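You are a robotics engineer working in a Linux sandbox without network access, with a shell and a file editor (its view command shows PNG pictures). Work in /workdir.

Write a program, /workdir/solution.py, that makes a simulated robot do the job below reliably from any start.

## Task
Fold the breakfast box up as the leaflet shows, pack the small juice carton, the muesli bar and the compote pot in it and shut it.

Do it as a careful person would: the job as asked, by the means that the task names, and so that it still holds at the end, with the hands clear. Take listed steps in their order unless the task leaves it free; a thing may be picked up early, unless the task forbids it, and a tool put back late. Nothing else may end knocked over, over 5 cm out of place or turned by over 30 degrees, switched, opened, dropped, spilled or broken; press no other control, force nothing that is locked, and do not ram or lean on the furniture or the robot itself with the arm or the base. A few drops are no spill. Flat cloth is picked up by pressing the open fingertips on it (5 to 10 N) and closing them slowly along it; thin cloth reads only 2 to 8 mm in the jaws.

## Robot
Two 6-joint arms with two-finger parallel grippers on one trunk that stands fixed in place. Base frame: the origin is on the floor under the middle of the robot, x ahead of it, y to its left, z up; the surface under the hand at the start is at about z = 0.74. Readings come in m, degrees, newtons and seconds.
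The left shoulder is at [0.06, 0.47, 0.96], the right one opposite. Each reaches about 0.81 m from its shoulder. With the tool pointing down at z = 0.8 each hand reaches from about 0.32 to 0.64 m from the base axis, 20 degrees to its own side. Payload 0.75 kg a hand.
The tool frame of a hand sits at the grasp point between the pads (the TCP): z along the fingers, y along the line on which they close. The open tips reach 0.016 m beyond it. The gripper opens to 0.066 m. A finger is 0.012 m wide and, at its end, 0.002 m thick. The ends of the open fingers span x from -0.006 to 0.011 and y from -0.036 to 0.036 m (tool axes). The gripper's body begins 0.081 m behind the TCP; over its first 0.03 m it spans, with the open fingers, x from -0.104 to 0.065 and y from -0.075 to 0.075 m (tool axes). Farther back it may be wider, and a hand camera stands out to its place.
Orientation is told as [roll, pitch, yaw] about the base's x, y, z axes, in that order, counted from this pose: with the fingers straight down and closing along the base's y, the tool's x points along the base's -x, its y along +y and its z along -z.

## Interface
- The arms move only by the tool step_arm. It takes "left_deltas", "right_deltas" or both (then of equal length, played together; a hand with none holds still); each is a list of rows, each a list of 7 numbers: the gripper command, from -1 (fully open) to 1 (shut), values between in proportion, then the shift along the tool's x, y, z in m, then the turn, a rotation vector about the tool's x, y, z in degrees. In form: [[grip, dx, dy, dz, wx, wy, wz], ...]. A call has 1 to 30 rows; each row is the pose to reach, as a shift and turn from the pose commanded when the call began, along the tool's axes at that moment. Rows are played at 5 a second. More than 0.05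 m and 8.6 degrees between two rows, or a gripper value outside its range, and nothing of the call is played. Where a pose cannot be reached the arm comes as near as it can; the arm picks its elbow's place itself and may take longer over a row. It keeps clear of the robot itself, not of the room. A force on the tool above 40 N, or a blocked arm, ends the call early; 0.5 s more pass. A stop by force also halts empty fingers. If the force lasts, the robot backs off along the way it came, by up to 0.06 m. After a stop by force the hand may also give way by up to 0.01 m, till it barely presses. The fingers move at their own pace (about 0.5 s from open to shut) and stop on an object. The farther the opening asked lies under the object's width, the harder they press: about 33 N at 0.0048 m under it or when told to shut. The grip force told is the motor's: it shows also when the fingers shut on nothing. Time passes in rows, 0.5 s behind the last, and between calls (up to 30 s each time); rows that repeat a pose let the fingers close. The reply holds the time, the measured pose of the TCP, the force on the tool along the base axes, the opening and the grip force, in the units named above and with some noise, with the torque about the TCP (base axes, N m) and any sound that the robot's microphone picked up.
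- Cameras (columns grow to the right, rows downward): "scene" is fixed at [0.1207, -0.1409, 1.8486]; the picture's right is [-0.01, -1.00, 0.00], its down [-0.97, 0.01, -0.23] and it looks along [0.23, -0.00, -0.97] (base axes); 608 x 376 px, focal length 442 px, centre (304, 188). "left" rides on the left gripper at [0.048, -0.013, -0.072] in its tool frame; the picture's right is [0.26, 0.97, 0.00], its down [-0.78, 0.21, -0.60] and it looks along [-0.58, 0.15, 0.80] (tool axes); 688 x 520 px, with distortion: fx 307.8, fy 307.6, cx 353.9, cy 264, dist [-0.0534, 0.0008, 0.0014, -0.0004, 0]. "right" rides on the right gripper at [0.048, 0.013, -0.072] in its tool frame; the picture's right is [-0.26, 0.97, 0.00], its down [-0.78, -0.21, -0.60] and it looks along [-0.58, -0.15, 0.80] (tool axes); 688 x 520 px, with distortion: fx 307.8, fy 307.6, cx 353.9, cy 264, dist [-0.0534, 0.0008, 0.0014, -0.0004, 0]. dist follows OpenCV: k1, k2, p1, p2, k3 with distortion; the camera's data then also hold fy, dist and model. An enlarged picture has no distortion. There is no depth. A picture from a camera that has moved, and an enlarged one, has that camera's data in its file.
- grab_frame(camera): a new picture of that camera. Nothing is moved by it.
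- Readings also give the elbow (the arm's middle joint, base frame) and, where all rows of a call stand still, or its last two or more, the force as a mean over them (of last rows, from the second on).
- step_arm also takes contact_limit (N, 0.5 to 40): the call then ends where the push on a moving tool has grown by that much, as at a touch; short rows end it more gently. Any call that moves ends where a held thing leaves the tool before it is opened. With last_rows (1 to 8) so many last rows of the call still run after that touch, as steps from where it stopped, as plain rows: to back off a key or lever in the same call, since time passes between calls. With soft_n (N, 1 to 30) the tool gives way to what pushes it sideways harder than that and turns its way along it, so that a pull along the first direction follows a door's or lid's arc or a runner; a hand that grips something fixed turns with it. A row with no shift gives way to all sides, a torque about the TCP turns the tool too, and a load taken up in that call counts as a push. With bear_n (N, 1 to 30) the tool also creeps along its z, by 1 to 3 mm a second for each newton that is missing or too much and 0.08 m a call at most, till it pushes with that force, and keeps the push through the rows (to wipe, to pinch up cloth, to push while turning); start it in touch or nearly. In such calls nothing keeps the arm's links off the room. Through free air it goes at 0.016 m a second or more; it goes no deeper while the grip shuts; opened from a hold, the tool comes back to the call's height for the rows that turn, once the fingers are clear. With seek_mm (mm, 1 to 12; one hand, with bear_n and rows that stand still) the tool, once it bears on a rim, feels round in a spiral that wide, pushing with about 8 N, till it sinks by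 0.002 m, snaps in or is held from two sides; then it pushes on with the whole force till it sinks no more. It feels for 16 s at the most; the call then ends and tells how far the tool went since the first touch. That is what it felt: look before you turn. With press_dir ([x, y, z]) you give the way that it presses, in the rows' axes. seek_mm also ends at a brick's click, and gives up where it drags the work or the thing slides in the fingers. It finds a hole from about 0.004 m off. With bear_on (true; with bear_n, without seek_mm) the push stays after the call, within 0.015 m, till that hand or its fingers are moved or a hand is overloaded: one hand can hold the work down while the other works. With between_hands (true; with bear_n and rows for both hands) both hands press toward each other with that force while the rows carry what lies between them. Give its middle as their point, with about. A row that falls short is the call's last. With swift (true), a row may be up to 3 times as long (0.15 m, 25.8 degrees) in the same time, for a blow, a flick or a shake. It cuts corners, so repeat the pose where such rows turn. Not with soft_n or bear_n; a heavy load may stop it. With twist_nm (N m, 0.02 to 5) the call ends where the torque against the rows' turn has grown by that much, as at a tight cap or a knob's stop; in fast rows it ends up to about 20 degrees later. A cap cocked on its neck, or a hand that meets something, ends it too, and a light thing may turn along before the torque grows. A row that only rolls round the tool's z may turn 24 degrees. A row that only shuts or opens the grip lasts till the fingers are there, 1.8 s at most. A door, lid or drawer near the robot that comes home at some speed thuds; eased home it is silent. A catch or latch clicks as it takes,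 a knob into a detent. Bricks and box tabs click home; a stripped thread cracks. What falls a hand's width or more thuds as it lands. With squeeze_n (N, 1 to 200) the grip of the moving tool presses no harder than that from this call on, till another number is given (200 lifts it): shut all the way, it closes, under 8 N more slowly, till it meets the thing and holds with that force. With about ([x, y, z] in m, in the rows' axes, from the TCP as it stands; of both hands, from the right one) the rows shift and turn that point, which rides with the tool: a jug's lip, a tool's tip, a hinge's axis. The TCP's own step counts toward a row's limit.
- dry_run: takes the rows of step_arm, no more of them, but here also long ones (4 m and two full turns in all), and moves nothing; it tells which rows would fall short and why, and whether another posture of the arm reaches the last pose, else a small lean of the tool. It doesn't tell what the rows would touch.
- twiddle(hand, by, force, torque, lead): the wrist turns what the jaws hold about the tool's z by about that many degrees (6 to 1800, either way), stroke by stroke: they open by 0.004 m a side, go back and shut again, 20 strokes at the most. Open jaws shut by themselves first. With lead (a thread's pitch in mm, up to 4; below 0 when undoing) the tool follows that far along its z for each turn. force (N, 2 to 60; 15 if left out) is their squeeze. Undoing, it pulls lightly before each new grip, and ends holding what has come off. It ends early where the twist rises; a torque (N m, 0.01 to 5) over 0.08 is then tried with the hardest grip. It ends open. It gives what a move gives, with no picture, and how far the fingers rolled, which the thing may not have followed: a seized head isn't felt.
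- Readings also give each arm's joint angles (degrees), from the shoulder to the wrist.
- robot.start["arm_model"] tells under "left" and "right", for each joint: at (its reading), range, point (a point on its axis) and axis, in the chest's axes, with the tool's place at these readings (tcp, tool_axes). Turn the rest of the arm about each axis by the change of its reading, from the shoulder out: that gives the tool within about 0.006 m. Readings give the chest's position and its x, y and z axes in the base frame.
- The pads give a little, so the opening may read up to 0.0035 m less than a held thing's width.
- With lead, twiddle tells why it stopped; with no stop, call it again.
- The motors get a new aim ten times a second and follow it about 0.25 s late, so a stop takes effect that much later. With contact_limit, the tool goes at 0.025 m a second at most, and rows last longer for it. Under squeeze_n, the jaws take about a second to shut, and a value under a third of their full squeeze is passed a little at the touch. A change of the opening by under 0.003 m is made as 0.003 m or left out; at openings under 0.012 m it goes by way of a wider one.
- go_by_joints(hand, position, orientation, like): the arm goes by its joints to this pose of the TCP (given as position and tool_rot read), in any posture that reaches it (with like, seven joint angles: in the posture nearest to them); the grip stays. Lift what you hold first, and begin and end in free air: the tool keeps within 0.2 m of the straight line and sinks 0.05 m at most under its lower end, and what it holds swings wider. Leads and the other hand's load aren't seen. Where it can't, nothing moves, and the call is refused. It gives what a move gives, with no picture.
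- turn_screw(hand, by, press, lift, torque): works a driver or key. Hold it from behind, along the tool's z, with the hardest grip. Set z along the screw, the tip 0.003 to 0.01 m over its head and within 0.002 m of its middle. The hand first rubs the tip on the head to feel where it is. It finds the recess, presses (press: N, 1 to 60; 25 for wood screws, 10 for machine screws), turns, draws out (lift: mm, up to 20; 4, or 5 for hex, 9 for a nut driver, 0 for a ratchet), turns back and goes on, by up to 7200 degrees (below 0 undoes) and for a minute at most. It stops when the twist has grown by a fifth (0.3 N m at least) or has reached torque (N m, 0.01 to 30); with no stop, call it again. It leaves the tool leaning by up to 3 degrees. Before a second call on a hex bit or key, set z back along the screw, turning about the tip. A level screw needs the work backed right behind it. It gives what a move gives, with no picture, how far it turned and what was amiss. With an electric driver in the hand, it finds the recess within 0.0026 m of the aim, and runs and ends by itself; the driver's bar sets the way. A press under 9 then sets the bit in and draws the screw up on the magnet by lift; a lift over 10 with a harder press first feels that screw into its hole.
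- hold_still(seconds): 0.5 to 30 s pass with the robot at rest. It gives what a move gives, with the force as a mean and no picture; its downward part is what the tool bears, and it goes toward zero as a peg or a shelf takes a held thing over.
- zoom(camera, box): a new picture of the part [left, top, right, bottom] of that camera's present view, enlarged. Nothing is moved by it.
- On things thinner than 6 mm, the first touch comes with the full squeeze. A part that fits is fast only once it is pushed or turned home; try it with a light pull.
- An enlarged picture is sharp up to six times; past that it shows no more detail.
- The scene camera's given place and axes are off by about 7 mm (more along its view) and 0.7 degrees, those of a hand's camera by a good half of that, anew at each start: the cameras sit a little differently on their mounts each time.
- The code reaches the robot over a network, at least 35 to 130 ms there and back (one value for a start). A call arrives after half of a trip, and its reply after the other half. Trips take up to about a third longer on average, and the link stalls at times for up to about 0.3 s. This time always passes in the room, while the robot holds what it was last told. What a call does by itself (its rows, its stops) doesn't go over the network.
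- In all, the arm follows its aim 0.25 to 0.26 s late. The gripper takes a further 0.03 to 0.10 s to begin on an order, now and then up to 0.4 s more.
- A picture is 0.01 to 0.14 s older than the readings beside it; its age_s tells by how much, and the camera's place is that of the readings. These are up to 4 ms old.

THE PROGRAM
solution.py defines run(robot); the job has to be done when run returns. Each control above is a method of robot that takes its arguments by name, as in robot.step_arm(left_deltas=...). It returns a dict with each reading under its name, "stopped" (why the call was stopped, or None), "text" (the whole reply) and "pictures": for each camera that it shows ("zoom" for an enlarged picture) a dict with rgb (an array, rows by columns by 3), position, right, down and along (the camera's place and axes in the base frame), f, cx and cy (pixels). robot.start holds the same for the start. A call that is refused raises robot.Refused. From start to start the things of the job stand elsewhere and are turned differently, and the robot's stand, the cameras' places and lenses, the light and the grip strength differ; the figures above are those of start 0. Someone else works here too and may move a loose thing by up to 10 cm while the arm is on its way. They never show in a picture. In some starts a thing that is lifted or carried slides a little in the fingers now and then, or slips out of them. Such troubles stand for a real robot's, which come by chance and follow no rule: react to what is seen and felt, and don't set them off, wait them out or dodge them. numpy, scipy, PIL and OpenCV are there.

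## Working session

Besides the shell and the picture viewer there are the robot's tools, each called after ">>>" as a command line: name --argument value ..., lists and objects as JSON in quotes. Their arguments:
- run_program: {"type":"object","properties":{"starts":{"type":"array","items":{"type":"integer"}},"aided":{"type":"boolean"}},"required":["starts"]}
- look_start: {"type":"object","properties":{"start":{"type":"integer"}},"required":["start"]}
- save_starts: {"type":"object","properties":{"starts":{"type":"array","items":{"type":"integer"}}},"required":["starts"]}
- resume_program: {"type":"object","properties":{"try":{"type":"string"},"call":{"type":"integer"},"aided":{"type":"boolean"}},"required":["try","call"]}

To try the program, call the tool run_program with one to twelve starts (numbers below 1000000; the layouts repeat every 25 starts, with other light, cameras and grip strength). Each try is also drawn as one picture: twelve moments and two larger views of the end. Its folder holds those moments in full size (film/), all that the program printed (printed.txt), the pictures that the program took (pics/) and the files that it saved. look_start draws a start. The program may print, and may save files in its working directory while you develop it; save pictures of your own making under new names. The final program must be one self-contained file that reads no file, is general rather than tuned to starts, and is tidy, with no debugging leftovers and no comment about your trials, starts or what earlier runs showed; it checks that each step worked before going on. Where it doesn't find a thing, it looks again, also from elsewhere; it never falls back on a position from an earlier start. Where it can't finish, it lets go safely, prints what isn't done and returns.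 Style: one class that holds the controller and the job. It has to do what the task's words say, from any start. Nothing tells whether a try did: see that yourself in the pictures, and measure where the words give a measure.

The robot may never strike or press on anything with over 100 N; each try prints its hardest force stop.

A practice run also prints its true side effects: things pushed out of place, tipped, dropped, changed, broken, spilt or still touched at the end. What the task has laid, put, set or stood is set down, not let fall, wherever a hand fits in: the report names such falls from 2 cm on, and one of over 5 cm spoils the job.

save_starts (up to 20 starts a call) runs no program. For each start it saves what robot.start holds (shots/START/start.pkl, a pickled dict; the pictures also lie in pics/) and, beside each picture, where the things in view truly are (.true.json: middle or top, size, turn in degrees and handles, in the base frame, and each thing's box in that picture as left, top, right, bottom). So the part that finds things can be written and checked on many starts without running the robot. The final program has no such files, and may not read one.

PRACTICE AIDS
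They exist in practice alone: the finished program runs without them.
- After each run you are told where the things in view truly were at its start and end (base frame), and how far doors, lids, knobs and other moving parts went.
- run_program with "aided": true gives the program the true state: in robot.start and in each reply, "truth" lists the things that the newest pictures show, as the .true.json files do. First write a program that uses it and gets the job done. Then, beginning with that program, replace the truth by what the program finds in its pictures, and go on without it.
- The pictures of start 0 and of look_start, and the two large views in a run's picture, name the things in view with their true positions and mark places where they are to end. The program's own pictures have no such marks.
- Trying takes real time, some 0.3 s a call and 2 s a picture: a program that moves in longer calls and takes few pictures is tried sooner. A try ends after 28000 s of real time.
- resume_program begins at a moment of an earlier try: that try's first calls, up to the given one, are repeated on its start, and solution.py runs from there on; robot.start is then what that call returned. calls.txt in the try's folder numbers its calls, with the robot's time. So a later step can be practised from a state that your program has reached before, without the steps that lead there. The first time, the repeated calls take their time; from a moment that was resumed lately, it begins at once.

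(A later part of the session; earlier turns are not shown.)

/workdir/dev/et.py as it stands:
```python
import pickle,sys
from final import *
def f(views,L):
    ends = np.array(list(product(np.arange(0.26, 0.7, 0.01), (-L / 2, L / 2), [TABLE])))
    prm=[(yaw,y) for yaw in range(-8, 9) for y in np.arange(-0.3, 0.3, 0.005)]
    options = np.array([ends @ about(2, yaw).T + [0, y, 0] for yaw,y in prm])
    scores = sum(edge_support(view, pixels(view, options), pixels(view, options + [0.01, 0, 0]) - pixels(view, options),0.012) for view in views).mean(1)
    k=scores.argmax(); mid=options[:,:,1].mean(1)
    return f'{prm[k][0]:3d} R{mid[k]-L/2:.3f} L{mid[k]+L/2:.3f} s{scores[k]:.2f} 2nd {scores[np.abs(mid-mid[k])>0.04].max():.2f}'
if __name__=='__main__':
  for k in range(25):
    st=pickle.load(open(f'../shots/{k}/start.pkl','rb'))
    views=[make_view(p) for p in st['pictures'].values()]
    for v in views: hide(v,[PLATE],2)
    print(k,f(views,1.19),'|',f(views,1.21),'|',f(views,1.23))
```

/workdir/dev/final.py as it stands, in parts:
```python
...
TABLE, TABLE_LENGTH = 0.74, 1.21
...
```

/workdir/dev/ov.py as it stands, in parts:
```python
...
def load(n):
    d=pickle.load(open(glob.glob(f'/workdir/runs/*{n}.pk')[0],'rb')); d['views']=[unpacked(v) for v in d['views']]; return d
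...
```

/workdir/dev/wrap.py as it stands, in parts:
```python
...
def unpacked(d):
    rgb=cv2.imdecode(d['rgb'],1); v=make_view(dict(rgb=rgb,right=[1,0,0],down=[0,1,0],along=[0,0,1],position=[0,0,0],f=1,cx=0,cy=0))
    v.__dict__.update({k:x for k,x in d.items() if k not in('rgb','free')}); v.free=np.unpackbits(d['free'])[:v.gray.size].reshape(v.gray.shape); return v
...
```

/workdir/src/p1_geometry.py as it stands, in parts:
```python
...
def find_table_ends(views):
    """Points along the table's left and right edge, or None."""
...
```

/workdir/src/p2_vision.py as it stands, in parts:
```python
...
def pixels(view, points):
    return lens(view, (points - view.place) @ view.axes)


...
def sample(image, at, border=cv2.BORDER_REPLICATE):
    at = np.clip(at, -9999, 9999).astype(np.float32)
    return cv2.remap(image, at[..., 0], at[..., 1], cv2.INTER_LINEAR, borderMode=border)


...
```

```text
truly, at the start (base frame, m): breakfast box middle [0.3, 0.032, 0.741], turned -90.0 degrees; small juice carton middle [0.351, -0.252, 0.756], turned -28.0 degrees; breakfast box inside top [0.304, 0.032, 0.742], turned -90.0 degrees; muesli bar middle [0.462, 0.355, 0.749], turned -30.0 degrees; compote pot middle [0.572, -0.231, 0.757], turned -72.0 degrees; breakfast box left outer wall middle [0.3, 0.167, 0.741], turned to 0.0 degrees (shut 90.0, open 0.0); breakfast box left wall top middle [0.3, 0.198, 0.741], turned to 0.0 degrees (shut 90.0, open 0.0); breakfast box left back ear middle [0.386, 0.161, 0.741], turned to 0.0 degrees (shut 90.0, open 0.0); breakfast box left inner wall middle [0.3, 0.229, 0.741], turned to 0.0 degrees (shut 90.0, open 0.0); breakfast box left front ear middle [0.214, 0.161, 0.741], turned to -0.0 degrees (shut 90.0, open 0.0);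 breakfast box back wall middle [0.388, 0.032, 0.741], turned to -0.0 degrees (shut 90.0, open 0.0); breakfast box right inner wall middle [0.3, -0.165, 0.741], turned to 0.0 degrees (shut 90.0, open 0.0); breakfast box right wall top middle [0.3, -0.134, 0.741], turned to 0.0 degrees (shut 90.0, open 0.0); breakfast box right outer wall middle [0.3, -0.103, 0.741], turned to 0.0 degrees (shut 90.0, open 0.0); breakfast box left lid wing middle [0.476, 0.151, 0.741], turned to 0.0 degrees (shut 90.0, open 0.0); breakfast box front wall middle [0.213, 0.032, 0.741], turned to 0.0 degrees (shut 90.0, open 0.0)
truly, at the end (base frame, m): breakfast box middle [0.3, 0.032, 0.741], turned -90.0 degrees; small juice carton middle [0.351, -0.252, 0.756], turned -28.0 degrees; breakfast box inside top [0.304, 0.032, 0.742], turned -90.0 degrees; muesli bar middle [0.462, 0.355, 0.749], turned -30.0 degrees; compote pot middle [0.572, -0.231, 0.757], turned -72.0 degrees; breakfast box left inner wall middle [0.3, 0.229, 0.741], turned to 0.0 degrees (shut 90.0, open 0.0); breakfast box left wall top middle [0.3, 0.198, 0.741], turned to 0.0 degrees (shut 90.0, open 0.0); breakfast box left outer wall middle [0.3, 0.167, 0.741], turned to 0.0 degrees (shut 90.0, open 0.0); breakfast box right inner wall middle [0.3, -0.165, 0.741], turned to 0.0 degrees (shut 90.0, open 0.0); breakfast box left back ear middle [0.386, 0.161, 0.741], turned to 0.0 degrees (shut 90.0, open 0.0); breakfast box right wall top middle [0.3, -0.134, 0.741], turned to 0.0 degrees (shut 90.0, open 0.0); breakfast box right outer wall middle [0.3, -0.103, 0.741], turned to 0.0 degrees (shut 90.0, open 0.0); breakfast box left lid wing middle [0.476, 0.151, 0.741], turned to 0.0 degrees (shut 90.0, open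 0.0); breakfast box right front ear middle [0.214, -0.097, 0.741], turned to -0.0 degrees (shut 90.0, open 0.0)
truly, parts that move: breakfast box left outer wall turns from 90 (shut) to 0 (open) degrees: 0 at the start, 0 to 0 on the way, 0 at the end; breakfast box left wall top turns from 90 (shut) to 0 (open) degrees: 0 at the start, 0 to 0 on the way, 0 at the end; breakfast box left back ear turns from 90 (shut) to 0 (open) degrees: 0 at the start, 0 to 0 on the way, 0 at the end; breakfast box left inner wall turns from 90 (shut) to 0 (open) degrees: 0 at the start, 0 to 0 on the way, 0 at the end; breakfast box left front ear turns from 90 (shut) to 0 (open) degrees: -0 at the start, -0 to -0 on the way, -0 at the end; breakfast box back wall turns from 90 (shut) to 0 (open) degrees: -0 at the start, -0 to -0 on the way, -0 at the end; breakfast box right inner wall turns from 90 (shut) to 0 (open) degrees: 0 at the start, 0 to 0 on the way, 0 at the end; breakfast box right wall top turns from 90 (shut) to 0 (open) degrees: 0 at the start, 0 to 0 on the way, 0 at the end

start 8: the program ran to its end; ended at 79 s after 53 calls; force stops 0; side effects: none; picture: runs/077_start8/film.png
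truly, at the start (base frame, m): breakfast box middle [0.269, -0.105, 0.741], turned -74.0 degrees; small juice carton middle [0.612, -0.299, 0.756], turned 104.0 degrees; breakfast box inside top [0.272, -0.104, 0.742], turned -74.0 degrees; muesli bar middle [0.388, 0.269, 0.749], turned -109.0 degrees; compote pot middle [0.403, -0.304, 0.758], turned -133.0 degrees; breakfast box right inner wall middle [0.322, -0.295, 0.741], turned to -0.0 degrees (shut 90.0, open 0.0); breakfast box right wall top middle [0.314, -0.266, 0.741], turned to -0.0 degrees (shut 90.0, open 0.0); breakfast box right outer wall middle [0.305, -0.235, 0.741], turned to -0.0 degrees (shut 90.0, open 0.0); breakfast box left back ear middle [0.316, 0.042, 0.741], turned to 0.0 degrees (shut 90.0, open 0.0); breakfast box right back ear middle [0.386, -0.207, 0.741], turned to 0.0 degrees (shut 90.0, open 0.0); breakfast box right front ear middle [0.221, -0.253, 0.741], turned to -0.0 degrees (shut 90.0, open 0.0); breakfast box left outer wall middle [0.232, 0.025, 0.741], turned to 0.0 degrees (shut 90.0, open 0.0); breakfast box left wall top middle [0.224, 0.055, 0.741], turned to -0.0 degrees (shut 90.0, open 0.0); breakfast box left inner wall middle [0.215, 0.084, 0.741], turned to -0.0 degrees (shut 90.0, open 0.0); breakfast box back wall middle [0.353, -0.082, 0.741], turned to 0.0 degrees (shut 90.0, open 0.0); breakfast box left lid wing middle [0.406, 0.057, 0.741], turned to 0.0 degrees (shut 90.0, open 0.0)
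truly, at the end (base frame, m): breakfast box middle [0.269, -0.105, 0.741], turned -74.0 degrees; small juice carton middle [0.612, -0.299, 0.756], turned 104.0 degrees; breakfast box inside top [0.272, -0.104, 0.742], turned -74.0 degrees; muesli bar middle [0.388, 0.269, 0.749], turned -109.0 degrees; compote pot middle [0.403, -0.304, 0.758], turned -133.0 degrees; breakfast box right inner wall middle [0.322, -0.295, 0.741], turned to -0.0 degrees (shut 90.0, open 0.0); breakfast box right wall top middle [0.314, -0.266, 0.741], turned to -0.0 degrees (shut 90.0, open 0.0); breakfast box right front ear middle [0.221, -0.253, 0.741], turned to -0.0 degrees (shut 90.0, open 0.0); breakfast box right outer wall middle [0.305, -0.235, 0.741], turned to -0.0 degrees (shut 90.0, open 0.0); breakfast box right back ear middle [0.386, -0.207, 0.741], turned to 0.0 degrees (shut 90.0, open 0.0); breakfast box front wall middle [0.185, -0.129, 0.741], turned to -0.0 degrees (shut 90.0, open 0.0); breakfast box right lid wing middle [0.47, -0.173, 0.741], turned to 0.0 degrees (shut 90.0, open 0.0)
truly, parts that move: breakfast box right inner wall turns from 90 (shut) to 0 (open) degrees: -0 at the start, -0 to -0 on the way, -0 at the end; breakfast box right wall top turns from 90 (shut) to 0 (open) degrees: -0 at the start, -0 to -0 on the way, -0 at the end; breakfast box right outer wall turns from 90 (shut) to 0 (open) degrees: -0 at the start, -0 to -0 on the way, -0 at the end; breakfast box left back ear turns from 90 (shut) to 0 (open) degrees: 0 at the start, 0 to 0 on the way, 0 at the end; breakfast box right back ear turns from 90 (shut) to 0 (open) degrees: 0 at the start, 0 to 0 on the way, 0 at the end; breakfast box right front ear turns from 90 (shut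) to 0 (open) degrees: -0 at the start, -0 to -0 on the way, -0 at the end; breakfast box left outer wall turns from 90 (shut) to 0 (open) degrees: 0 at the start, 0 to 0 on the way, 0 at the end; breakfast box left wall top turns from 90 (shut) to 0 (open) degrees: -0 at the start, -0 to -0 on the way, -0 at the end

start 10: the program ran to its end; ended at 78 s after 53 calls; force stops 0; side effects: none; picture: runs/077_start10/film.png
truly, at the start (base frame, m): breakfast box middle [0.277, 0.073, 0.741], turned -76.0 degrees; small juice carton middle [0.581, -0.082, 0.756], turned -20.0 degrees; breakfast box inside top [0.281, 0.074, 0.742], turned -76.0 degrees; muesli bar middle [0.334, 0.384, 0.749], turned -160.0 degrees; compote pot middle [0.579, -0.272, 0.757], turned -10.0 degrees; breakfast box left lid wing middle [0.419, 0.231, 0.741], turned to 0.0 degrees (shut 90.0, open 0.0); breakfast box left back ear middle [0.329, 0.219, 0.741], turned to 0.0 degrees (shut 90.0, open 0.0); breakfast box lid middle [0.446, 0.115, 0.741], turned to -0.0 degrees (shut 90.0, open 0.0); breakfast box tuck flap middle [0.526, 0.135, 0.741], turned to -0.0 degrees (shut 90.0, open 0.0); breakfast box back wall middle [0.362, 0.094, 0.741], turned to -0.0 degrees (shut 90.0, open 0.0); breakfast box left outer wall middle [0.244, 0.204, 0.741], turned to 0.0 degrees (shut 90.0, open 0.0); breakfast box left wall top middle [0.237, 0.234, 0.741], turned to 0.0 degrees (shut 90.0, open 0.0); breakfast box left inner wall middle [0.229, 0.264, 0.741], turned to 0.0 degrees (shut 90.0, open 0.0); leaflet middle [0.741, 0.178, 0.873], turned -84.0 degrees; breakfast box right lid wing middle [0.476, 0.0, 0.741], turned to 0.0 degrees (shut 90.0, open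 0.0); breakfast box left front ear middle [0.162, 0.178, 0.741], turned to -0.0 degrees (shut 90.0, open 0.0)
truly, at the end (base frame, m): breakfast box middle [0.277, 0.073, 0.741], turned -76.0 degrees; small juice carton middle [0.581, -0.082, 0.756], turned -20.0 degrees; breakfast box inside top [0.281, 0.074, 0.742], turned -76.0 degrees; muesli bar middle [0.334, 0.384, 0.749], turned -160.0 degrees; compote pot middle [0.579, -0.272, 0.757], turned -10.0 degrees; breakfast box left inner wall middle [0.229, 0.264, 0.741], turned to 0.0 degrees (shut 90.0, open 0.0); breakfast box left wall top middle [0.237, 0.234, 0.741], turned to 0.0 degrees (shut 90.0, open 0.0); breakfast box left back ear middle [0.329, 0.219, 0.741], turned to 0.0 degrees (shut 90.0, open 0.0); breakfast box left outer wall middle [0.244, 0.204, 0.741], turned to 0.0 degrees (shut 90.0, open 0.0); breakfast box left lid wing middle [0.419, 0.231, 0.741], turned to 0.0 degrees (shut 90.0, open 0.0); breakfast box left front ear middle [0.162, 0.178, 0.741], turned to -0.0 degrees (shut 90.0, open 0.0); breakfast box right inner wall middle [0.325, -0.118, 0.741], turned to 0.0 degrees (shut 90.0, open 0.0)
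truly, parts that move: breakfast box left lid wing turns from 90 (shut) to 0 (open) degrees: 0 at the start, 0 to 0 on the way, 0 at the end; breakfast box left back ear turns from 90 (shut) to 0 (open) degrees: 0 at the start, 0 to 0 on the way, 0 at the end; breakfast box lid turns from 90 (shut) to 0 (open) degrees: -0 at the start, -0 to -0 on the way, -0 at the end; breakfast box tuck flap turns from 90 (shut) to 0 (open) degrees: -0 at the start, -0 to -0 on the way, -0 at the end; breakfast box back wall turns from 90 (shut) to 0 (open) degrees: -0 at the start, -0 to -0 on the way, -0 at the end; breakfast box left outer wall turns from 90 (shut) to 0 (open) degrees: 0 at the start, 0 to 0 on the way, 0 at the end; breakfast box left wall top turns from 90 (shut) to 0 (open) degrees: 0 at the start, 0 to 0 on the way, 0 at the end; breakfast box left inner wall turns from 90 (shut) to 0 (open) degrees: 0 at the start, 0 to 0 on the way, 0 at the end

start 12: the program ran to its end; ended at 83 s after 53 calls; force stops 0; side effects: none; picture: runs/077_start12/film.png
truly, at the start (base frame, m): breakfast box middle [0.276, -0.142, 0.741], turned -125.0 degrees; small juice carton middle [0.281, -0.406, 0.756], turned 172.0 degrees; breakfast box inside top [0.279, -0.145, 0.742], turned -125.0 degrees; muesli bar middle [0.434, 0.272, 0.749], turned -119.0 degrees; compote pot middle [0.42, -0.362, 0.759], turned 168.0 degrees; breakfast box left front ear middle [0.281, 0.013, 0.741], turned to -0.0 degrees (shut 90.0, open 0.0); breakfast box left outer wall middle [0.354, -0.032, 0.741], turned to -0.0 degrees (shut 90.0, open 0.0); breakfast box left wall top middle [0.372, -0.007, 0.741], turned to -0.0 degrees (shut 90.0, open 0.0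); breakfast box left inner wall middle [0.39, 0.018, 0.741], turned to -0.0 degrees (shut 90.0, open 0.0); breakfast box front wall middle [0.205, -0.092, 0.741], turned to 0.0 degrees (shut 90.0, open 0.0); breakfast box left back ear middle [0.421, -0.087, 0.741], turned to 0.0 degrees (shut 90.0, open 0.0); breakfast box back wall middle [0.347, -0.193, 0.741], turned to 0.0 degrees (shut 90.0, open 0.0); breakfast box right lid wing middle [0.35, -0.342, 0.741], turned to 0.0 degrees (shut 90.0, open 0.0); breakfast box right back ear middle [0.271, -0.298, 0.741], turned to 0.0 degrees (shut 90.0, open 0.0); breakfast box right inner wall middle [0.162, -0.303, 0.741], turned to -0.0 degrees (shut 90.0, open 0.0); breakfast box right wall top middle [0.179, -0.278, 0.741], turned to -0.0 degrees (shut 90.0, open 0.0)
truly, at the end (base frame, m): breakfast box middle [0.276, -0.142, 0.741], turned -125.0 degrees; small juice carton middle [0.281, -0.406, 0.756], turned 172.0 degrees; breakfast box inside top [0.279, -0.145, 0.742], turned -125.0 degrees; muesli bar middle [0.434, 0.272, 0.749], turned -119.0 degrees; breakfast box right lid wing middle [0.35, -0.342, 0.741], turned to 0.0 degrees (shut 90.0, open 0.0); breakfast box right back ear middle [0.271, -0.298, 0.741], turned to 0.0 degrees (shut 90.0, open 0.0); breakfast box right outer wall middle [0.198, -0.252, 0.741], turned to 0.0 degrees (shut 90.0, open 0.0); breakfast box lid middle [0.418, -0.243, 0.741], turned to -0.0 degrees (shut 90.0, open 0.0); breakfast box tuck flap middle [0.485, -0.292, 0.741], turned to -0.0 degrees (shut 90.0, open 0.0); breakfast box back wall middle [0.347, -0.193, 0.741], turned to 0.0 degrees (shut 90.0, open 0.0)
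truly, parts that move: breakfast box left front ear turns from 90 (shut) to 0 (open) degrees: -0 at the start, -0 to -0 on the way, -0 at the end; breakfast box left outer wall turns from 90 (shut) to 0 (open) degrees: -0 at the start, -0 to -0 on the way, -0 at the end; breakfast box left wall top turns from 90 (shut) to 0 (open) degrees: -0 at the start, -0 to -0 on the way, -0 at the end; breakfast box left inner wall turns from 90 (shut) to 0 (open) degrees: -0 at the start, -0 to -0 on the way, -0 at the end; breakfast box front wall turns from 90 (shut) to 0 (open) degrees: 0 at the start, 0 to 0 on the way, 0 at the end; breakfast box left back ear turns from 90 (shut) to 0 (open) degrees: 0 at the start, 0 to 0 on the way, 0 at the end; breakfast box back wall turns from 90 (shut) to 0 (open) degrees: 0 at the start, 0 to 0 on the way, 0 at the end; breakfast box right lid wing turns from 90 (shut) to 0 (open) degrees: 0 at the start, 0 to 0 on the way, 0 at the end

start 13: the program ran to its end; ended at 88 s after 59 calls; force stops 0; side effects: none; picture: runs/077_start13/film.png
truly, at the start (base frame, m): breakfast box middle [0.252, -0.005, 0.741], turned -120.0 degrees; small juice carton middle [0.6, -0.286, 0.756], turned -121.0 degrees; breakfast box inside top [0.255, -0.007, 0.742], turned -120.0 degrees; muesli bar middle [0.463, 0.339, 0.749], turned 82.0 degrees; compote pot middle [0.464, -0.227, 0.759], turned 115.0 degrees; breakfast box right lid wing middle [0.343, -0.197, 0.741], turned to 0.0 degrees (shut 90.0, open 0.0); breakfast box lid middle [0.402, -0.093, 0.741], turned to 0.0 degrees (shut 90.0, open 0.0); breakfast box right back ear middle [0.261, -0.16, 0.741], turned to 0.0 degrees (shut 90.0, open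 0.0); breakfast box tuck flap middle [0.474, -0.135, 0.741], turned to -0.0 degrees (shut 90.0, open 0.0); breakfast box back wall middle [0.327, -0.049, 0.741], turned to -0.0 degrees (shut 90.0, open 0.0); breakfast box left wall top middle [0.336, 0.139, 0.741], turned to -0.0 degrees (shut 90.0, open 0.0); breakfast box left outer wall middle [0.32, 0.112, 0.741], turned to -0.0 degrees (shut 90.0, open 0.0); breakfast box left inner wall middle [0.351, 0.165, 0.741], turned to -0.0 degrees (shut 90.0, open 0.0); breakfast box left front ear middle [0.243, 0.15, 0.741], turned to -0.0 degrees (shut 90.0, open 0.0); breakfast box left back ear middle [0.391, 0.063, 0.741], turned to -0.0 degrees (shut 90.0, open 0.0); breakfast box right outer wall middle [0.184, -0.121, 0.741], turned to 0.0 degrees (shut 90.0, open 0.0)
truly, at the end (base frame, m): breakfast box middle [0.252, -0.005, 0.741], turned -120.0 degrees; small juice carton middle [0.6, -0.286, 0.756], turned -121.0 degrees; breakfast box inside top [0.255, -0.007, 0.742], turned -120.0 degrees; muesli bar middle [0.463, 0.339, 0.749], turned 82.0 degrees; compote pot middle [0.464, -0.227, 0.759], turned 115.0 degrees; breakfast box right lid wing middle [0.343, -0.197, 0.741], turned to 0.0 degrees (shut 90.0, open 0.0); breakfast box left inner wall middle [0.351, 0.165, 0.741], turned to -0.0 degrees (shut 90.0, open 0.0); breakfast box left front ear middle [0.243, 0.15, 0.741], turned to -0.0 degrees (shut 90.0, open 0.0); breakfast box right outer wall middle [0.184, -0.121, 0.741], turned to 0.0 degrees (shut 90.0, open 0.0); breakfast box left outer wall middle [0.32, 0.112, 0.741], turned to -0.0 degrees (shut 90.0, open 0.0)
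truly, parts that move: breakfast box right lid wing turns from 90 (shut) to 0 (open) degrees: 0 at the start, 0 to 0 on the way, 0 at the end; breakfast box lid turns from 90 (shut) to 0 (open) degrees: 0 at the start, 0 to 0 on the way, 0 at the end; breakfast box right back ear turns from 90 (shut) to 0 (open) degrees: 0 at the start, 0 to 0 on the way, 0 at the end; breakfast box tuck flap turns from 90 (shut) to 0 (open) degrees: -0 at the start, -0 to -0 on the way, -0 at the end; breakfast box back wall turns from 90 (shut) to 0 (open) degrees: -0 at the start, -0 to -0 on the way, -0 at the end; breakfast box left wall top turns from 90 (shut) to 0 (open) degrees: -0 at the start, -0 to -0 on the way, -0 at the end; breakfast box left outer wall turns from 90 (shut) to 0 (open) degrees: -0 at the start, -0 to -0 on the way, -0 at the end; breakfast box left inner wall turns from 90 (shut) to 0 (open) degrees: -0 at the start, -0 to -0 on the way, -0 at the end

start 16: the program ran to its end; ended at 79 s after 53 calls; force stops 0; side effects: none; picture: runs/077_start16/film.png
truly, at the start (base frame, m): breakfast box middle [0.296, -0.071, 0.741], turned -130.0 degrees; small juice carton middle [0.354, -0.313, 0.758], turned 31.0 degrees; breakfast box inside top [0.299, -0.074, 0.742], turned -130.0 degrees; muesli bar middle [0.561, 0.36, 0.749], turned 50.0 degrees; compote pot middle [0.479, -0.376, 0.757], turned -147.0 degrees; breakfast box right lid wing middle [0.354, -0.276, 0.741], turned to -0.0 degrees (shut 90.0, open 0.0); breakfast box lid middle [0.429, -0.183, 0.741], turned to -0.0 degrees (shut 90.0, open 0.0); breakfast box left front ear middle [0.313, 0.083, 0.741], turned to -0.0 degrees (shut 90.0, open 0.0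); breakfast box front wall middle [0.229, -0.015, 0.741], turned to 0.0 degrees (shut 90.0, open 0.0); breakfast box tuck flap middle [0.493, -0.237, 0.741], turned to 0.0 degrees (shut 90.0, open 0.0); breakfast box right back ear middle [0.278, -0.226, 0.741], turned to 0.0 degrees (shut 90.0, open 0.0); breakfast box left outer wall middle [0.382, 0.032, 0.741], turned to -0.0 degrees (shut 90.0, open 0.0); breakfast box back wall middle [0.363, -0.128, 0.741], turned to 0.0 degrees (shut 90.0, open 0.0); breakfast box left wall top middle [0.402, 0.056, 0.741], turned to -0.0 degrees (shut 90.0, open 0.0); breakfast box left inner wall middle [0.422, 0.08, 0.741], turned to -0.0 degrees (shut 90.0, open 0.0); breakfast box left back ear middle [0.444, -0.027, 0.741], turned to -0.0 degrees (shut 90.0, open 0.0)
truly, at the end (base frame, m): breakfast box middle [0.296, -0.071, 0.741], turned -130.0 degrees; small juice carton middle [0.354, -0.313, 0.758], turned 31.0 degrees; breakfast box inside top [0.299, -0.074, 0.742], turned -130.0 degrees; muesli bar middle [0.561, 0.36, 0.749], turned 50.0 degrees; compote pot middle [0.479, -0.376, 0.757], turned -147.0 degrees; breakfast box right lid wing middle [0.354, -0.276, 0.741], turned to -0.0 degrees (shut 90.0, open 0.0); breakfast box right back ear middle [0.278, -0.226, 0.741], turned to 0.0 degrees (shut 90.0, open 0.0); breakfast box right inner wall middle [0.169, -0.223, 0.741], turned to -0.0 degrees (shut 90.0, open 0.0); breakfast box right wall top middle [0.189, -0.199, 0.741], turned to -0.0 degrees (shut 90.0, open 0.0); breakfast box right outer wall middle [0.209, -0.175, 0.741], turned to 0.0 degrees (shut 90.0, open 0.0); breakfast box tuck flap middle [0.493, -0.237, 0.741], turned to 0.0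 degrees (shut 90.0, open 0.0); breakfast box lid middle [0.429, -0.183, 0.741], turned to -0.0 degrees (shut 90.0, open 0.0); breakfast box back wall middle [0.363, -0.128, 0.741], turned to 0.0 degrees (shut 90.0, open 0.0)
truly, parts that move: breakfast box right lid wing turns from 90 (shut) to 0 (open) degrees: -0 at the start, -0 to -0 on the way, -0 at the end; breakfast box lid turns from 90 (shut) to 0 (open) degrees: -0 at the start, -0 to -0 on the way, -0 at the end; breakfast box left front ear turns from 90 (shut) to 0 (open) degrees: -0 at the start, -0 to -0 on the way, -0 at the end; breakfast box front wall turns from 90 (shut) to 0 (open) degrees: 0 at the start, 0 to 0 on the way, 0 at the end; breakfast box tuck flap turns from 90 (shut) to 0 (open) degrees: 0 at the start, 0 to 0 on the way, 0 at the end; breakfast box right back ear turns from 90 (shut) to 0 (open) degrees: 0 at the start, 0 to 0 on the way, 0 at the end; breakfast box left outer wall turns from 90 (shut) to 0 (open) degrees: -0 at the start, -0 to -0 on the way, -0 at the end; breakfast box back wall turns from 90 (shut) to 0 (open) degrees: 0 at the start, 0 to 0 on the way, 0 at the end

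start 18: the program ran to its end; ended at 86 s after 59 calls; force stops 0; side effects: none; picture: runs/077_start18/film.png
truly, at the start (base frame, m): breakfast box middle [0.323, -0.047, 0.741], turned -84.0 degrees; small juice carton middle [0.453, -0.272, 0.756], turned -70.0 degrees; breakfast box inside top [0.327, -0.047, 0.742], turned -84.0 degrees; muesli bar middle [0.536, 0.3, 0.749], turned 127.0 degrees; compote pot middle [0.561, -0.174, 0.759], turned 177.0 degrees; breakfast box left wall top middle [0.305, 0.118, 0.741], turned to -0.0 degrees (shut 90.0, open 0.0); breakfast box left inner wall middle [0.301, 0.149, 0.741], turned to -0.0 degrees (shut 90.0, open 0.0); breakfast box left outer wall middle [0.308, 0.087, 0.741], turned to -0.0 degrees (shut 90.0, open 0.0); breakfast box left back ear middle [0.394, 0.09, 0.741], turned to -0.0 degrees (shut 90.0, open 0.0); breakfast box left front ear middle [0.223, 0.072, 0.741], turned to -0.0 degrees (shut 90.0, open 0.0); breakfast box left lid wing middle [0.485, 0.09, 0.741], turned to 0.0 degrees (shut 90.0, open 0.0); breakfast box back wall middle [0.41, -0.038, 0.741], turned to -0.0 degrees (shut 90.0, open 0.0); breakfast box right outer wall middle [0.338, -0.182, 0.741], turned to -0.0 degrees (shut 90.0, open 0.0); breakfast box right wall top middle [0.341, -0.213, 0.741], turned to -0.0 degrees (shut 90.0, open 0.0); breakfast box right front ear middle [0.252, -0.185, 0.741], turned to -0.0 degrees (shut 90.0, open 0.0); breakfast box front wall middle [0.236, -0.057, 0.741], turned to 0.0 degrees (shut 90.0, open 0.0)
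truly, at the end (base frame, m): breakfast box middle [0.323, -0.047, 0.741], turned -84.0 degrees; small juice carton middle [0.453, -0.272, 0.756], turned -70.0 degrees; muesli bar middle [0.536, 0.3, 0.749], turned 127.0 degrees; compote pot middle [0.561, -0.174, 0.759], turned 177.0 degrees; breakfast box right inner wall middle [0.344, -0.243, 0.741], turned to -0.0 degrees (shut 90.0, open 0.0); breakfast box right wall top middle [0.341, -0.213, 0.741], turned to -0.0 degrees (shut 90.0, open 0.0); breakfast box right front ear middle [0.252, -0.185, 0.741], turned to -0.0 degrees (shut 90.0, open 0.0); breakfast box right outer wall middle [0.338, -0.182, 0.741], turned to -0.0 degrees (shut 90.0, open 0.0); breakfast box left inner wall middle [0.301, 0.149, 0.741], turned to -0.0 degrees (shut 90.0, open 0.0); breakfast box right back ear middle [0.422, -0.167, 0.741], turned to -0.0 degrees (shut 90.0, open 0.0)
truly, parts that move: breakfast box left wall top turns from 90 (shut) to 0 (open) degrees: -0 at the start, -0 to -0 on the way, -0 at the end; breakfast box left inner wall turns from 90 (shut) to 0 (open) degrees: -0 at the start, -0 to -0 on the way, -0 at the end; breakfast box left outer wall turns from 90 (shut) to 0 (open) degrees: -0 at the start, -0 to -0 on the way, -0 at the end; breakfast box left back ear turns from 90 (shut) to 0 (open) degrees: -0 at the start, -0 to -0 on the way, -0 at the end; breakfast box left front ear turns from 90 (shut) to 0 (open) degrees: -0 at the start, -0 to -0 on the way, -0 at the end; breakfast box left lid wing turns from 90 (shut) to 0 (open) degrees: 0 at the start, 0 to 0 on the way, 0 at the end; breakfast box back wall turns from 90 (shut) to 0 (open) degrees: -0 at the start, -0 to -0 on the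 way, -0 at the end; breakfast box right outer wall turns from 90 (shut) to 0 (open) degrees: -0 at the start, -0 to -0 on the way, -0 at the end

start 22: the program ran to its end; ended at 114 s after 72 calls; force stops 0; side effects: none; picture: runs/077_start22/film.png
truly, at the start (base frame, m): breakfast box middle [0.32, 0.07, 0.741], turned -69.0 degrees; small juice carton middle [0.461, -0.308, 0.756], turned 28.0 degrees; breakfast box inside top [0.324, 0.072, 0.742], turned -69.0 degrees; muesli bar middle [0.457, 0.353, 0.749], turned -63.0 degrees; compote pot middle [0.523, -0.175, 0.757], turned 175.0 degrees; breakfast box left back ear middle [0.355, 0.222, 0.741], turned to 0.0 degrees (shut 90.0, open 0.0); breakfast box back wall middle [0.402, 0.101, 0.741], turned to -0.0 degrees (shut 90.0, open 0.0); breakfast box left lid wing middle [0.442, 0.244, 0.741], turned to 0.0 degrees (shut 90.0, open 0.0); breakfast box left outer wall middle [0.272, 0.196, 0.741], turned to 0.0 degrees (shut 90.0, open 0.0); breakfast box lid middle [0.483, 0.132, 0.741], turned to -0.0 degrees (shut 90.0, open 0.0); breakfast box left wall top middle [0.261, 0.226, 0.741], turned to 0.0 degrees (shut 90.0, open 0.0); breakfast box left inner wall middle [0.25, 0.255, 0.741], turned to 0.0 degrees (shut 90.0, open 0.0); breakfast box right front ear middle [0.285, -0.081, 0.741], turned to -0.0 degrees (shut 90.0, open 0.0); breakfast box tuck flap middle [0.561, 0.161, 0.741], turned to -0.0 degrees (shut 90.0, open 0.0); breakfast box left front ear middle [0.194, 0.161, 0.741], turned to -0.0 degrees (shut 90.0, open 0.0); breakfast box front wall middle [0.239, 0.039, 0.741], turned to 0.0 degrees (shut 90.0, open 0.0)
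truly, at the end (base frame, m): breakfast box middle [0.32, 0.07, 0.741], turned -69.0 degrees; small juice carton middle [0.461, -0.308, 0.756], turned 28.0 degrees; breakfast box inside top [0.324, 0.072, 0.742], turned -69.0 degrees; muesli bar middle [0.457, 0.353, 0.749], turned -63.0 degrees; compote pot middle [0.523, -0.175, 0.757], turned 175.0 degrees; breakfast box left inner wall middle [0.25, 0.255, 0.741], turned to 0.0 degrees (shut 90.0, open 0.0); breakfast box left wall top middle [0.261, 0.226, 0.741], turned to 0.0 degrees (shut 90.0, open 0.0); breakfast box left back ear middle [0.355, 0.222, 0.741], turned to 0.0 degrees (shut 90.0, open 0.0); breakfast box left outer wall middle [0.272, 0.196, 0.741], turned to 0.0 degrees (shut 90.0, open 0.0); breakfast box left lid wing middle [0.442, 0.244, 0.741], turned to 0.0 degrees (shut 90.0, open 0.0); breakfast box left front ear middle [0.194, 0.161, 0.741], turned to -0.0 degrees (shut 90.0, open 0.0)
truly, parts that move: breakfast box left back ear turns from 90 (shut) to 0 (open) degrees: 0 at the start, 0 to 0 on the way, 0 at the end; breakfast box back wall turns from 90 (shut) to 0 (open) degrees: -0 at the start, -0 to -0 on the way, -0 at the end; breakfast box left lid wing turns from 90 (shut) to 0 (open) degrees: 0 at the start, 0 to 0 on the way, 0 at the end; breakfast box left outer wall turns from 90 (shut) to 0 (open) degrees: 0 at the start, 0 to 0 on the way, 0 at the end; breakfast box lid turns from 90 (shut) to 0 (open) degrees: -0 at the start, -0 to -0 on the way, -0 at the end; breakfast box left wall top turns from 90 (shut) to 0 (open) degrees: 0 at the start, 0 to 0 on the way, 0 at the end; breakfast box left inner wall turns from 90 (shut) to 0 (open) degrees: 0 at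 the start, 0 to 0 on the way, 0 at the end; breakfast box right front ear turns from 90 (shut) to 0 (open) degrees: -0 at the start, -0 to -0 on the way, -0 at the end

start 23: the program ran to its end; ended at 79 s after 53 calls; force stops 0; side effects: none; picture: runs/077_start23/film.png
truly, at the start (base frame, m): breakfast box middle [0.289, -0.022, 0.741], turned -90.0 degrees; small juice carton middle [0.425, -0.41, 0.756], turned -33.0 degrees; breakfast box inside top [0.293, -0.022, 0.742], turned -90.0 degrees; muesli bar middle [0.421, 0.18, 0.749], turned 179.0 degrees; compote pot middle [0.422, -0.3, 0.757], turned 109.0 degrees; breakfast box left back ear middle [0.375, 0.107, 0.741], turned to 0.0 degrees (shut 90.0, open 0.0); breakfast box left outer wall middle [0.289, 0.113, 0.741], turned to 0.0 degrees (shut 90.0, open 0.0); breakfast box left wall top middle [0.29, 0.145, 0.741], turned to 0.0 degrees (shut 90.0, open 0.0); breakfast box back wall middle [0.376, -0.022, 0.741], turned to -0.0 degrees (shut 90.0, open 0.0); breakfast box left inner wall middle [0.29, 0.175, 0.741], turned to 0.0 degrees (shut 90.0, open 0.0); breakfast box left lid wing middle [0.465, 0.096, 0.741], turned to 0.0 degrees (shut 90.0, open 0.0); breakfast box left front ear middle [0.203, 0.108, 0.741], turned to -0.0 degrees (shut 90.0, open 0.0); breakfast box lid middle [0.462, -0.023, 0.741], turned to -0.0 degrees (shut 90.0, open 0.0); breakfast box front wall middle [0.201, -0.021, 0.741], turned to 0.0 degrees (shut 90.0, open 0.0); breakfast box tuck flap middle [0.546, -0.023, 0.741], turned to -0.0 degrees (shut 90.0, open 0.0); breakfast box right back ear middle [0.374, -0.152, 0.741], turned to 0.0 degrees (shut 90.0, open 0.0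)
truly, at the end (base frame, m): breakfast box middle [0.289, -0.022, 0.741], turned -90.0 degrees; small juice carton middle [0.425, -0.41, 0.756], turned -33.0 degrees; breakfast box inside top [0.293, -0.022, 0.742], turned -90.0 degrees; muesli bar middle [0.421, 0.18, 0.749], turned 179.0 degrees; compote pot middle [0.422, -0.3, 0.757], turned 109.0 degrees; breakfast box right inner wall middle [0.287, -0.219, 0.741], turned to 0.0 degrees (shut 90.0, open 0.0); breakfast box right wall top middle [0.287, -0.188, 0.741], turned to 0.0 degrees (shut 90.0, open 0.0); breakfast box left inner wall middle [0.29, 0.175, 0.741], turned to 0.0 degrees (shut 90.0, open 0.0); breakfast box right outer wall middle [0.288, -0.157, 0.741], turned to 0.0 degrees (shut 90.0, open 0.0); breakfast box right front ear middle [0.202, -0.15, 0.741], turned to -0.0 degrees (shut 90.0, open 0.0); breakfast box left wall top middle [0.29, 0.145, 0.741], turned to 0.0 degrees (shut 90.0, open 0.0); breakfast box right back ear middle [0.374, -0.152, 0.741], turned to 0.0 degrees (shut 90.0, open 0.0); breakfast box left outer wall middle [0.289, 0.113, 0.741], turned to 0.0 degrees (shut 90.0, open 0.0); breakfast box left front ear middle [0.203, 0.108, 0.741], turned to -0.0 degrees (shut 90.0, open 0.0); breakfast box right lid wing middle [0.464, -0.142, 0.741], turned to 0.0 degrees (shut 90.0, open 0.0); breakfast box left back ear middle [0.375, 0.107, 0.741], turned to 0.0 degrees (shut 90.0, open 0.0)
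truly, parts that move: breakfast box left back ear turns from 90 (shut) to 0 (open) degrees: 0 at the start, 0 to 0 on the way, 0 at the end; breakfast box left outer wall turns from 90 (shut) to 0 (open) degrees: 0 at the start, 0 to 0 on the way, 0 at the end; breakfast box left wall top turns from 90 (shut) to 0 (open) degrees: 0 at the start, 0 to 0 on the way, 0 at the end; breakfast box back wall turns from 90 (shut) to 0 (open) degrees: -0 at the start, -0 to -0 on the way, -0 at the end; breakfast box left inner wall turns from 90 (shut) to 0 (open) degrees: 0 at the start, 0 to 0 on the way, 0 at the end; breakfast box left lid wing turns from 90 (shut) to 0 (open) degrees: 0 at the start, 0 to 0 on the way, 0 at the end; breakfast box left front ear turns from 90 (shut) to 0 (open) degrees: -0 at the start, -0 to -0 on the way, -0 at the end; breakfast box lid turns from 90 (shut) to 0 (open) degrees: -0 at the start, -0 to -0 on the way, -0 at the end
```

```bash
cd /workdir/dev && cat > et2.py <<'E'
import pickle,sys,glob
from wrap import *
from et import f
tiles=[]; c=0.005
xs=np.arange(0.85,0.15,-c); ys=np.arange(0.9,-0.9,-c)
for d in sorted(glob.glob(f'../runs/{sys.argv[1]}/table.pk')):
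    views=[unpacked(v) for v in pickle.load(open(d,'rb'))]
    print(d[12:-9],f(views,1.21),'|',f(views,1.22),'|',f(views,1.23))
    P=np.stack(np.broadcast_arrays(xs[:,None],ys[None,:],TABLE),-1)
    ims=[sample(v.rgb,pixels(v,P),cv2.BORDER_CONSTANT) for v in views[:2]]
    img=np.where((ys>0)[None,:,None],*ims)
    img=np.ascontiguousarray((255*(img/255)**0.7).astype(np.uint8))
    r=find_table_ends(views)
    if r is not None:
      for p in r[::7]: cv2.circle(img,(int((0.9-p[1])/c),int((0.85-p[0])/c)),1,(0,255,255),-1)
    cv2.putText(img,d[17:-9],(3,15),0,0.5,(255,255,0)); tiles.append(img)
tiles+=[tiles[0]*0]*(-len(tiles)%3)
cv2.imwrite('a.png',np.vstack([np.hstack(tiles[r:r+3]) for r in range(0,len(tiles),3)])[...,::-1])
E
python et2.py '077*'
```

```text
start10   7 R-0.502 L0.708 s0.70 2nd 0.26 |   7 R-0.507 L0.713 s0.60 2nd 0.30 |   6 R-0.525 L0.705 s0.59 2nd 0.34
start12  -4 R-0.688 L0.522 s0.91 2nd 0.43 |  -3 R-0.695 L0.525 s0.83 2nd 0.43 |  -3 R-0.705 L0.525 s0.76 2nd 0.51
start13  -2 R-0.492 L0.718 s0.55 2nd 0.45 |  -2 R-0.492 L0.728 s0.54 2nd 0.45 |  -2 R-0.492 L0.738 s0.50 2nd 0.43
start16  -5 R-0.666 L0.544 s0.62 2nd 0.34 |  -4 R-0.673 L0.547 s0.55 2nd 0.34 |  -5 R-0.686 L0.544 s0.49 2nd 0.43
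start18  -1 R-0.578 L0.632 s0.75 2nd 0.31 |  -2 R-0.582 L0.638 s0.68 2nd 0.31 |   0 R-0.575 L0.655 s0.54 2nd 0.33
start2   3 R-0.550 L0.660 s0.51 2nd 0.47 |   5 R-0.554 L0.666 s0.46 2nd 0.46 |   3 R-0.550 L0.680 s0.46 2nd 0.45
start22   3 R-0.560 L0.650 s0.61 2nd 0.37 |   4 R-0.567 L0.653 s0.46 2nd 0.36 |   4 R-0.557 L0.673 s0.41 2nd 0.35
start23   1 R-0.657 L0.553 s0.48 2nd 0.32 |   2 R-0.663 L0.557 s0.39 2nd 0.31 |   1 R-0.677 L0.553 s0.31 2nd 0.30
start3  -3 R-0.685 L0.525 s0.53 2nd 0.41 |  -4 R-0.693 L0.527 s0.52 2nd 0.44 |  -5 R-0.706 L0.524 s0.50 2nd 0.46
start4   7 R-0.467 L0.743 s0.67 2nd 0.42 |   7 R-0.472 L0.748 s0.59 2nd 0.41 |   7 R-0.467 L0.763 s0.57 2nd 0.40
start5   1 R-0.557 L0.653 s0.66 2nd 0.44 |   2 R-0.558 L0.662 s0.65 2nd 0.43 |   0 R-0.555 L0.675 s0.63 2nd 0.42
start8   2 R-0.593 L0.617 s0.78 2nd 0.22 |   2 R-0.598 L0.622 s0.71 2nd 0.22 |   2 R-0.618 L0.612 s0.69 2nd 0.23
```

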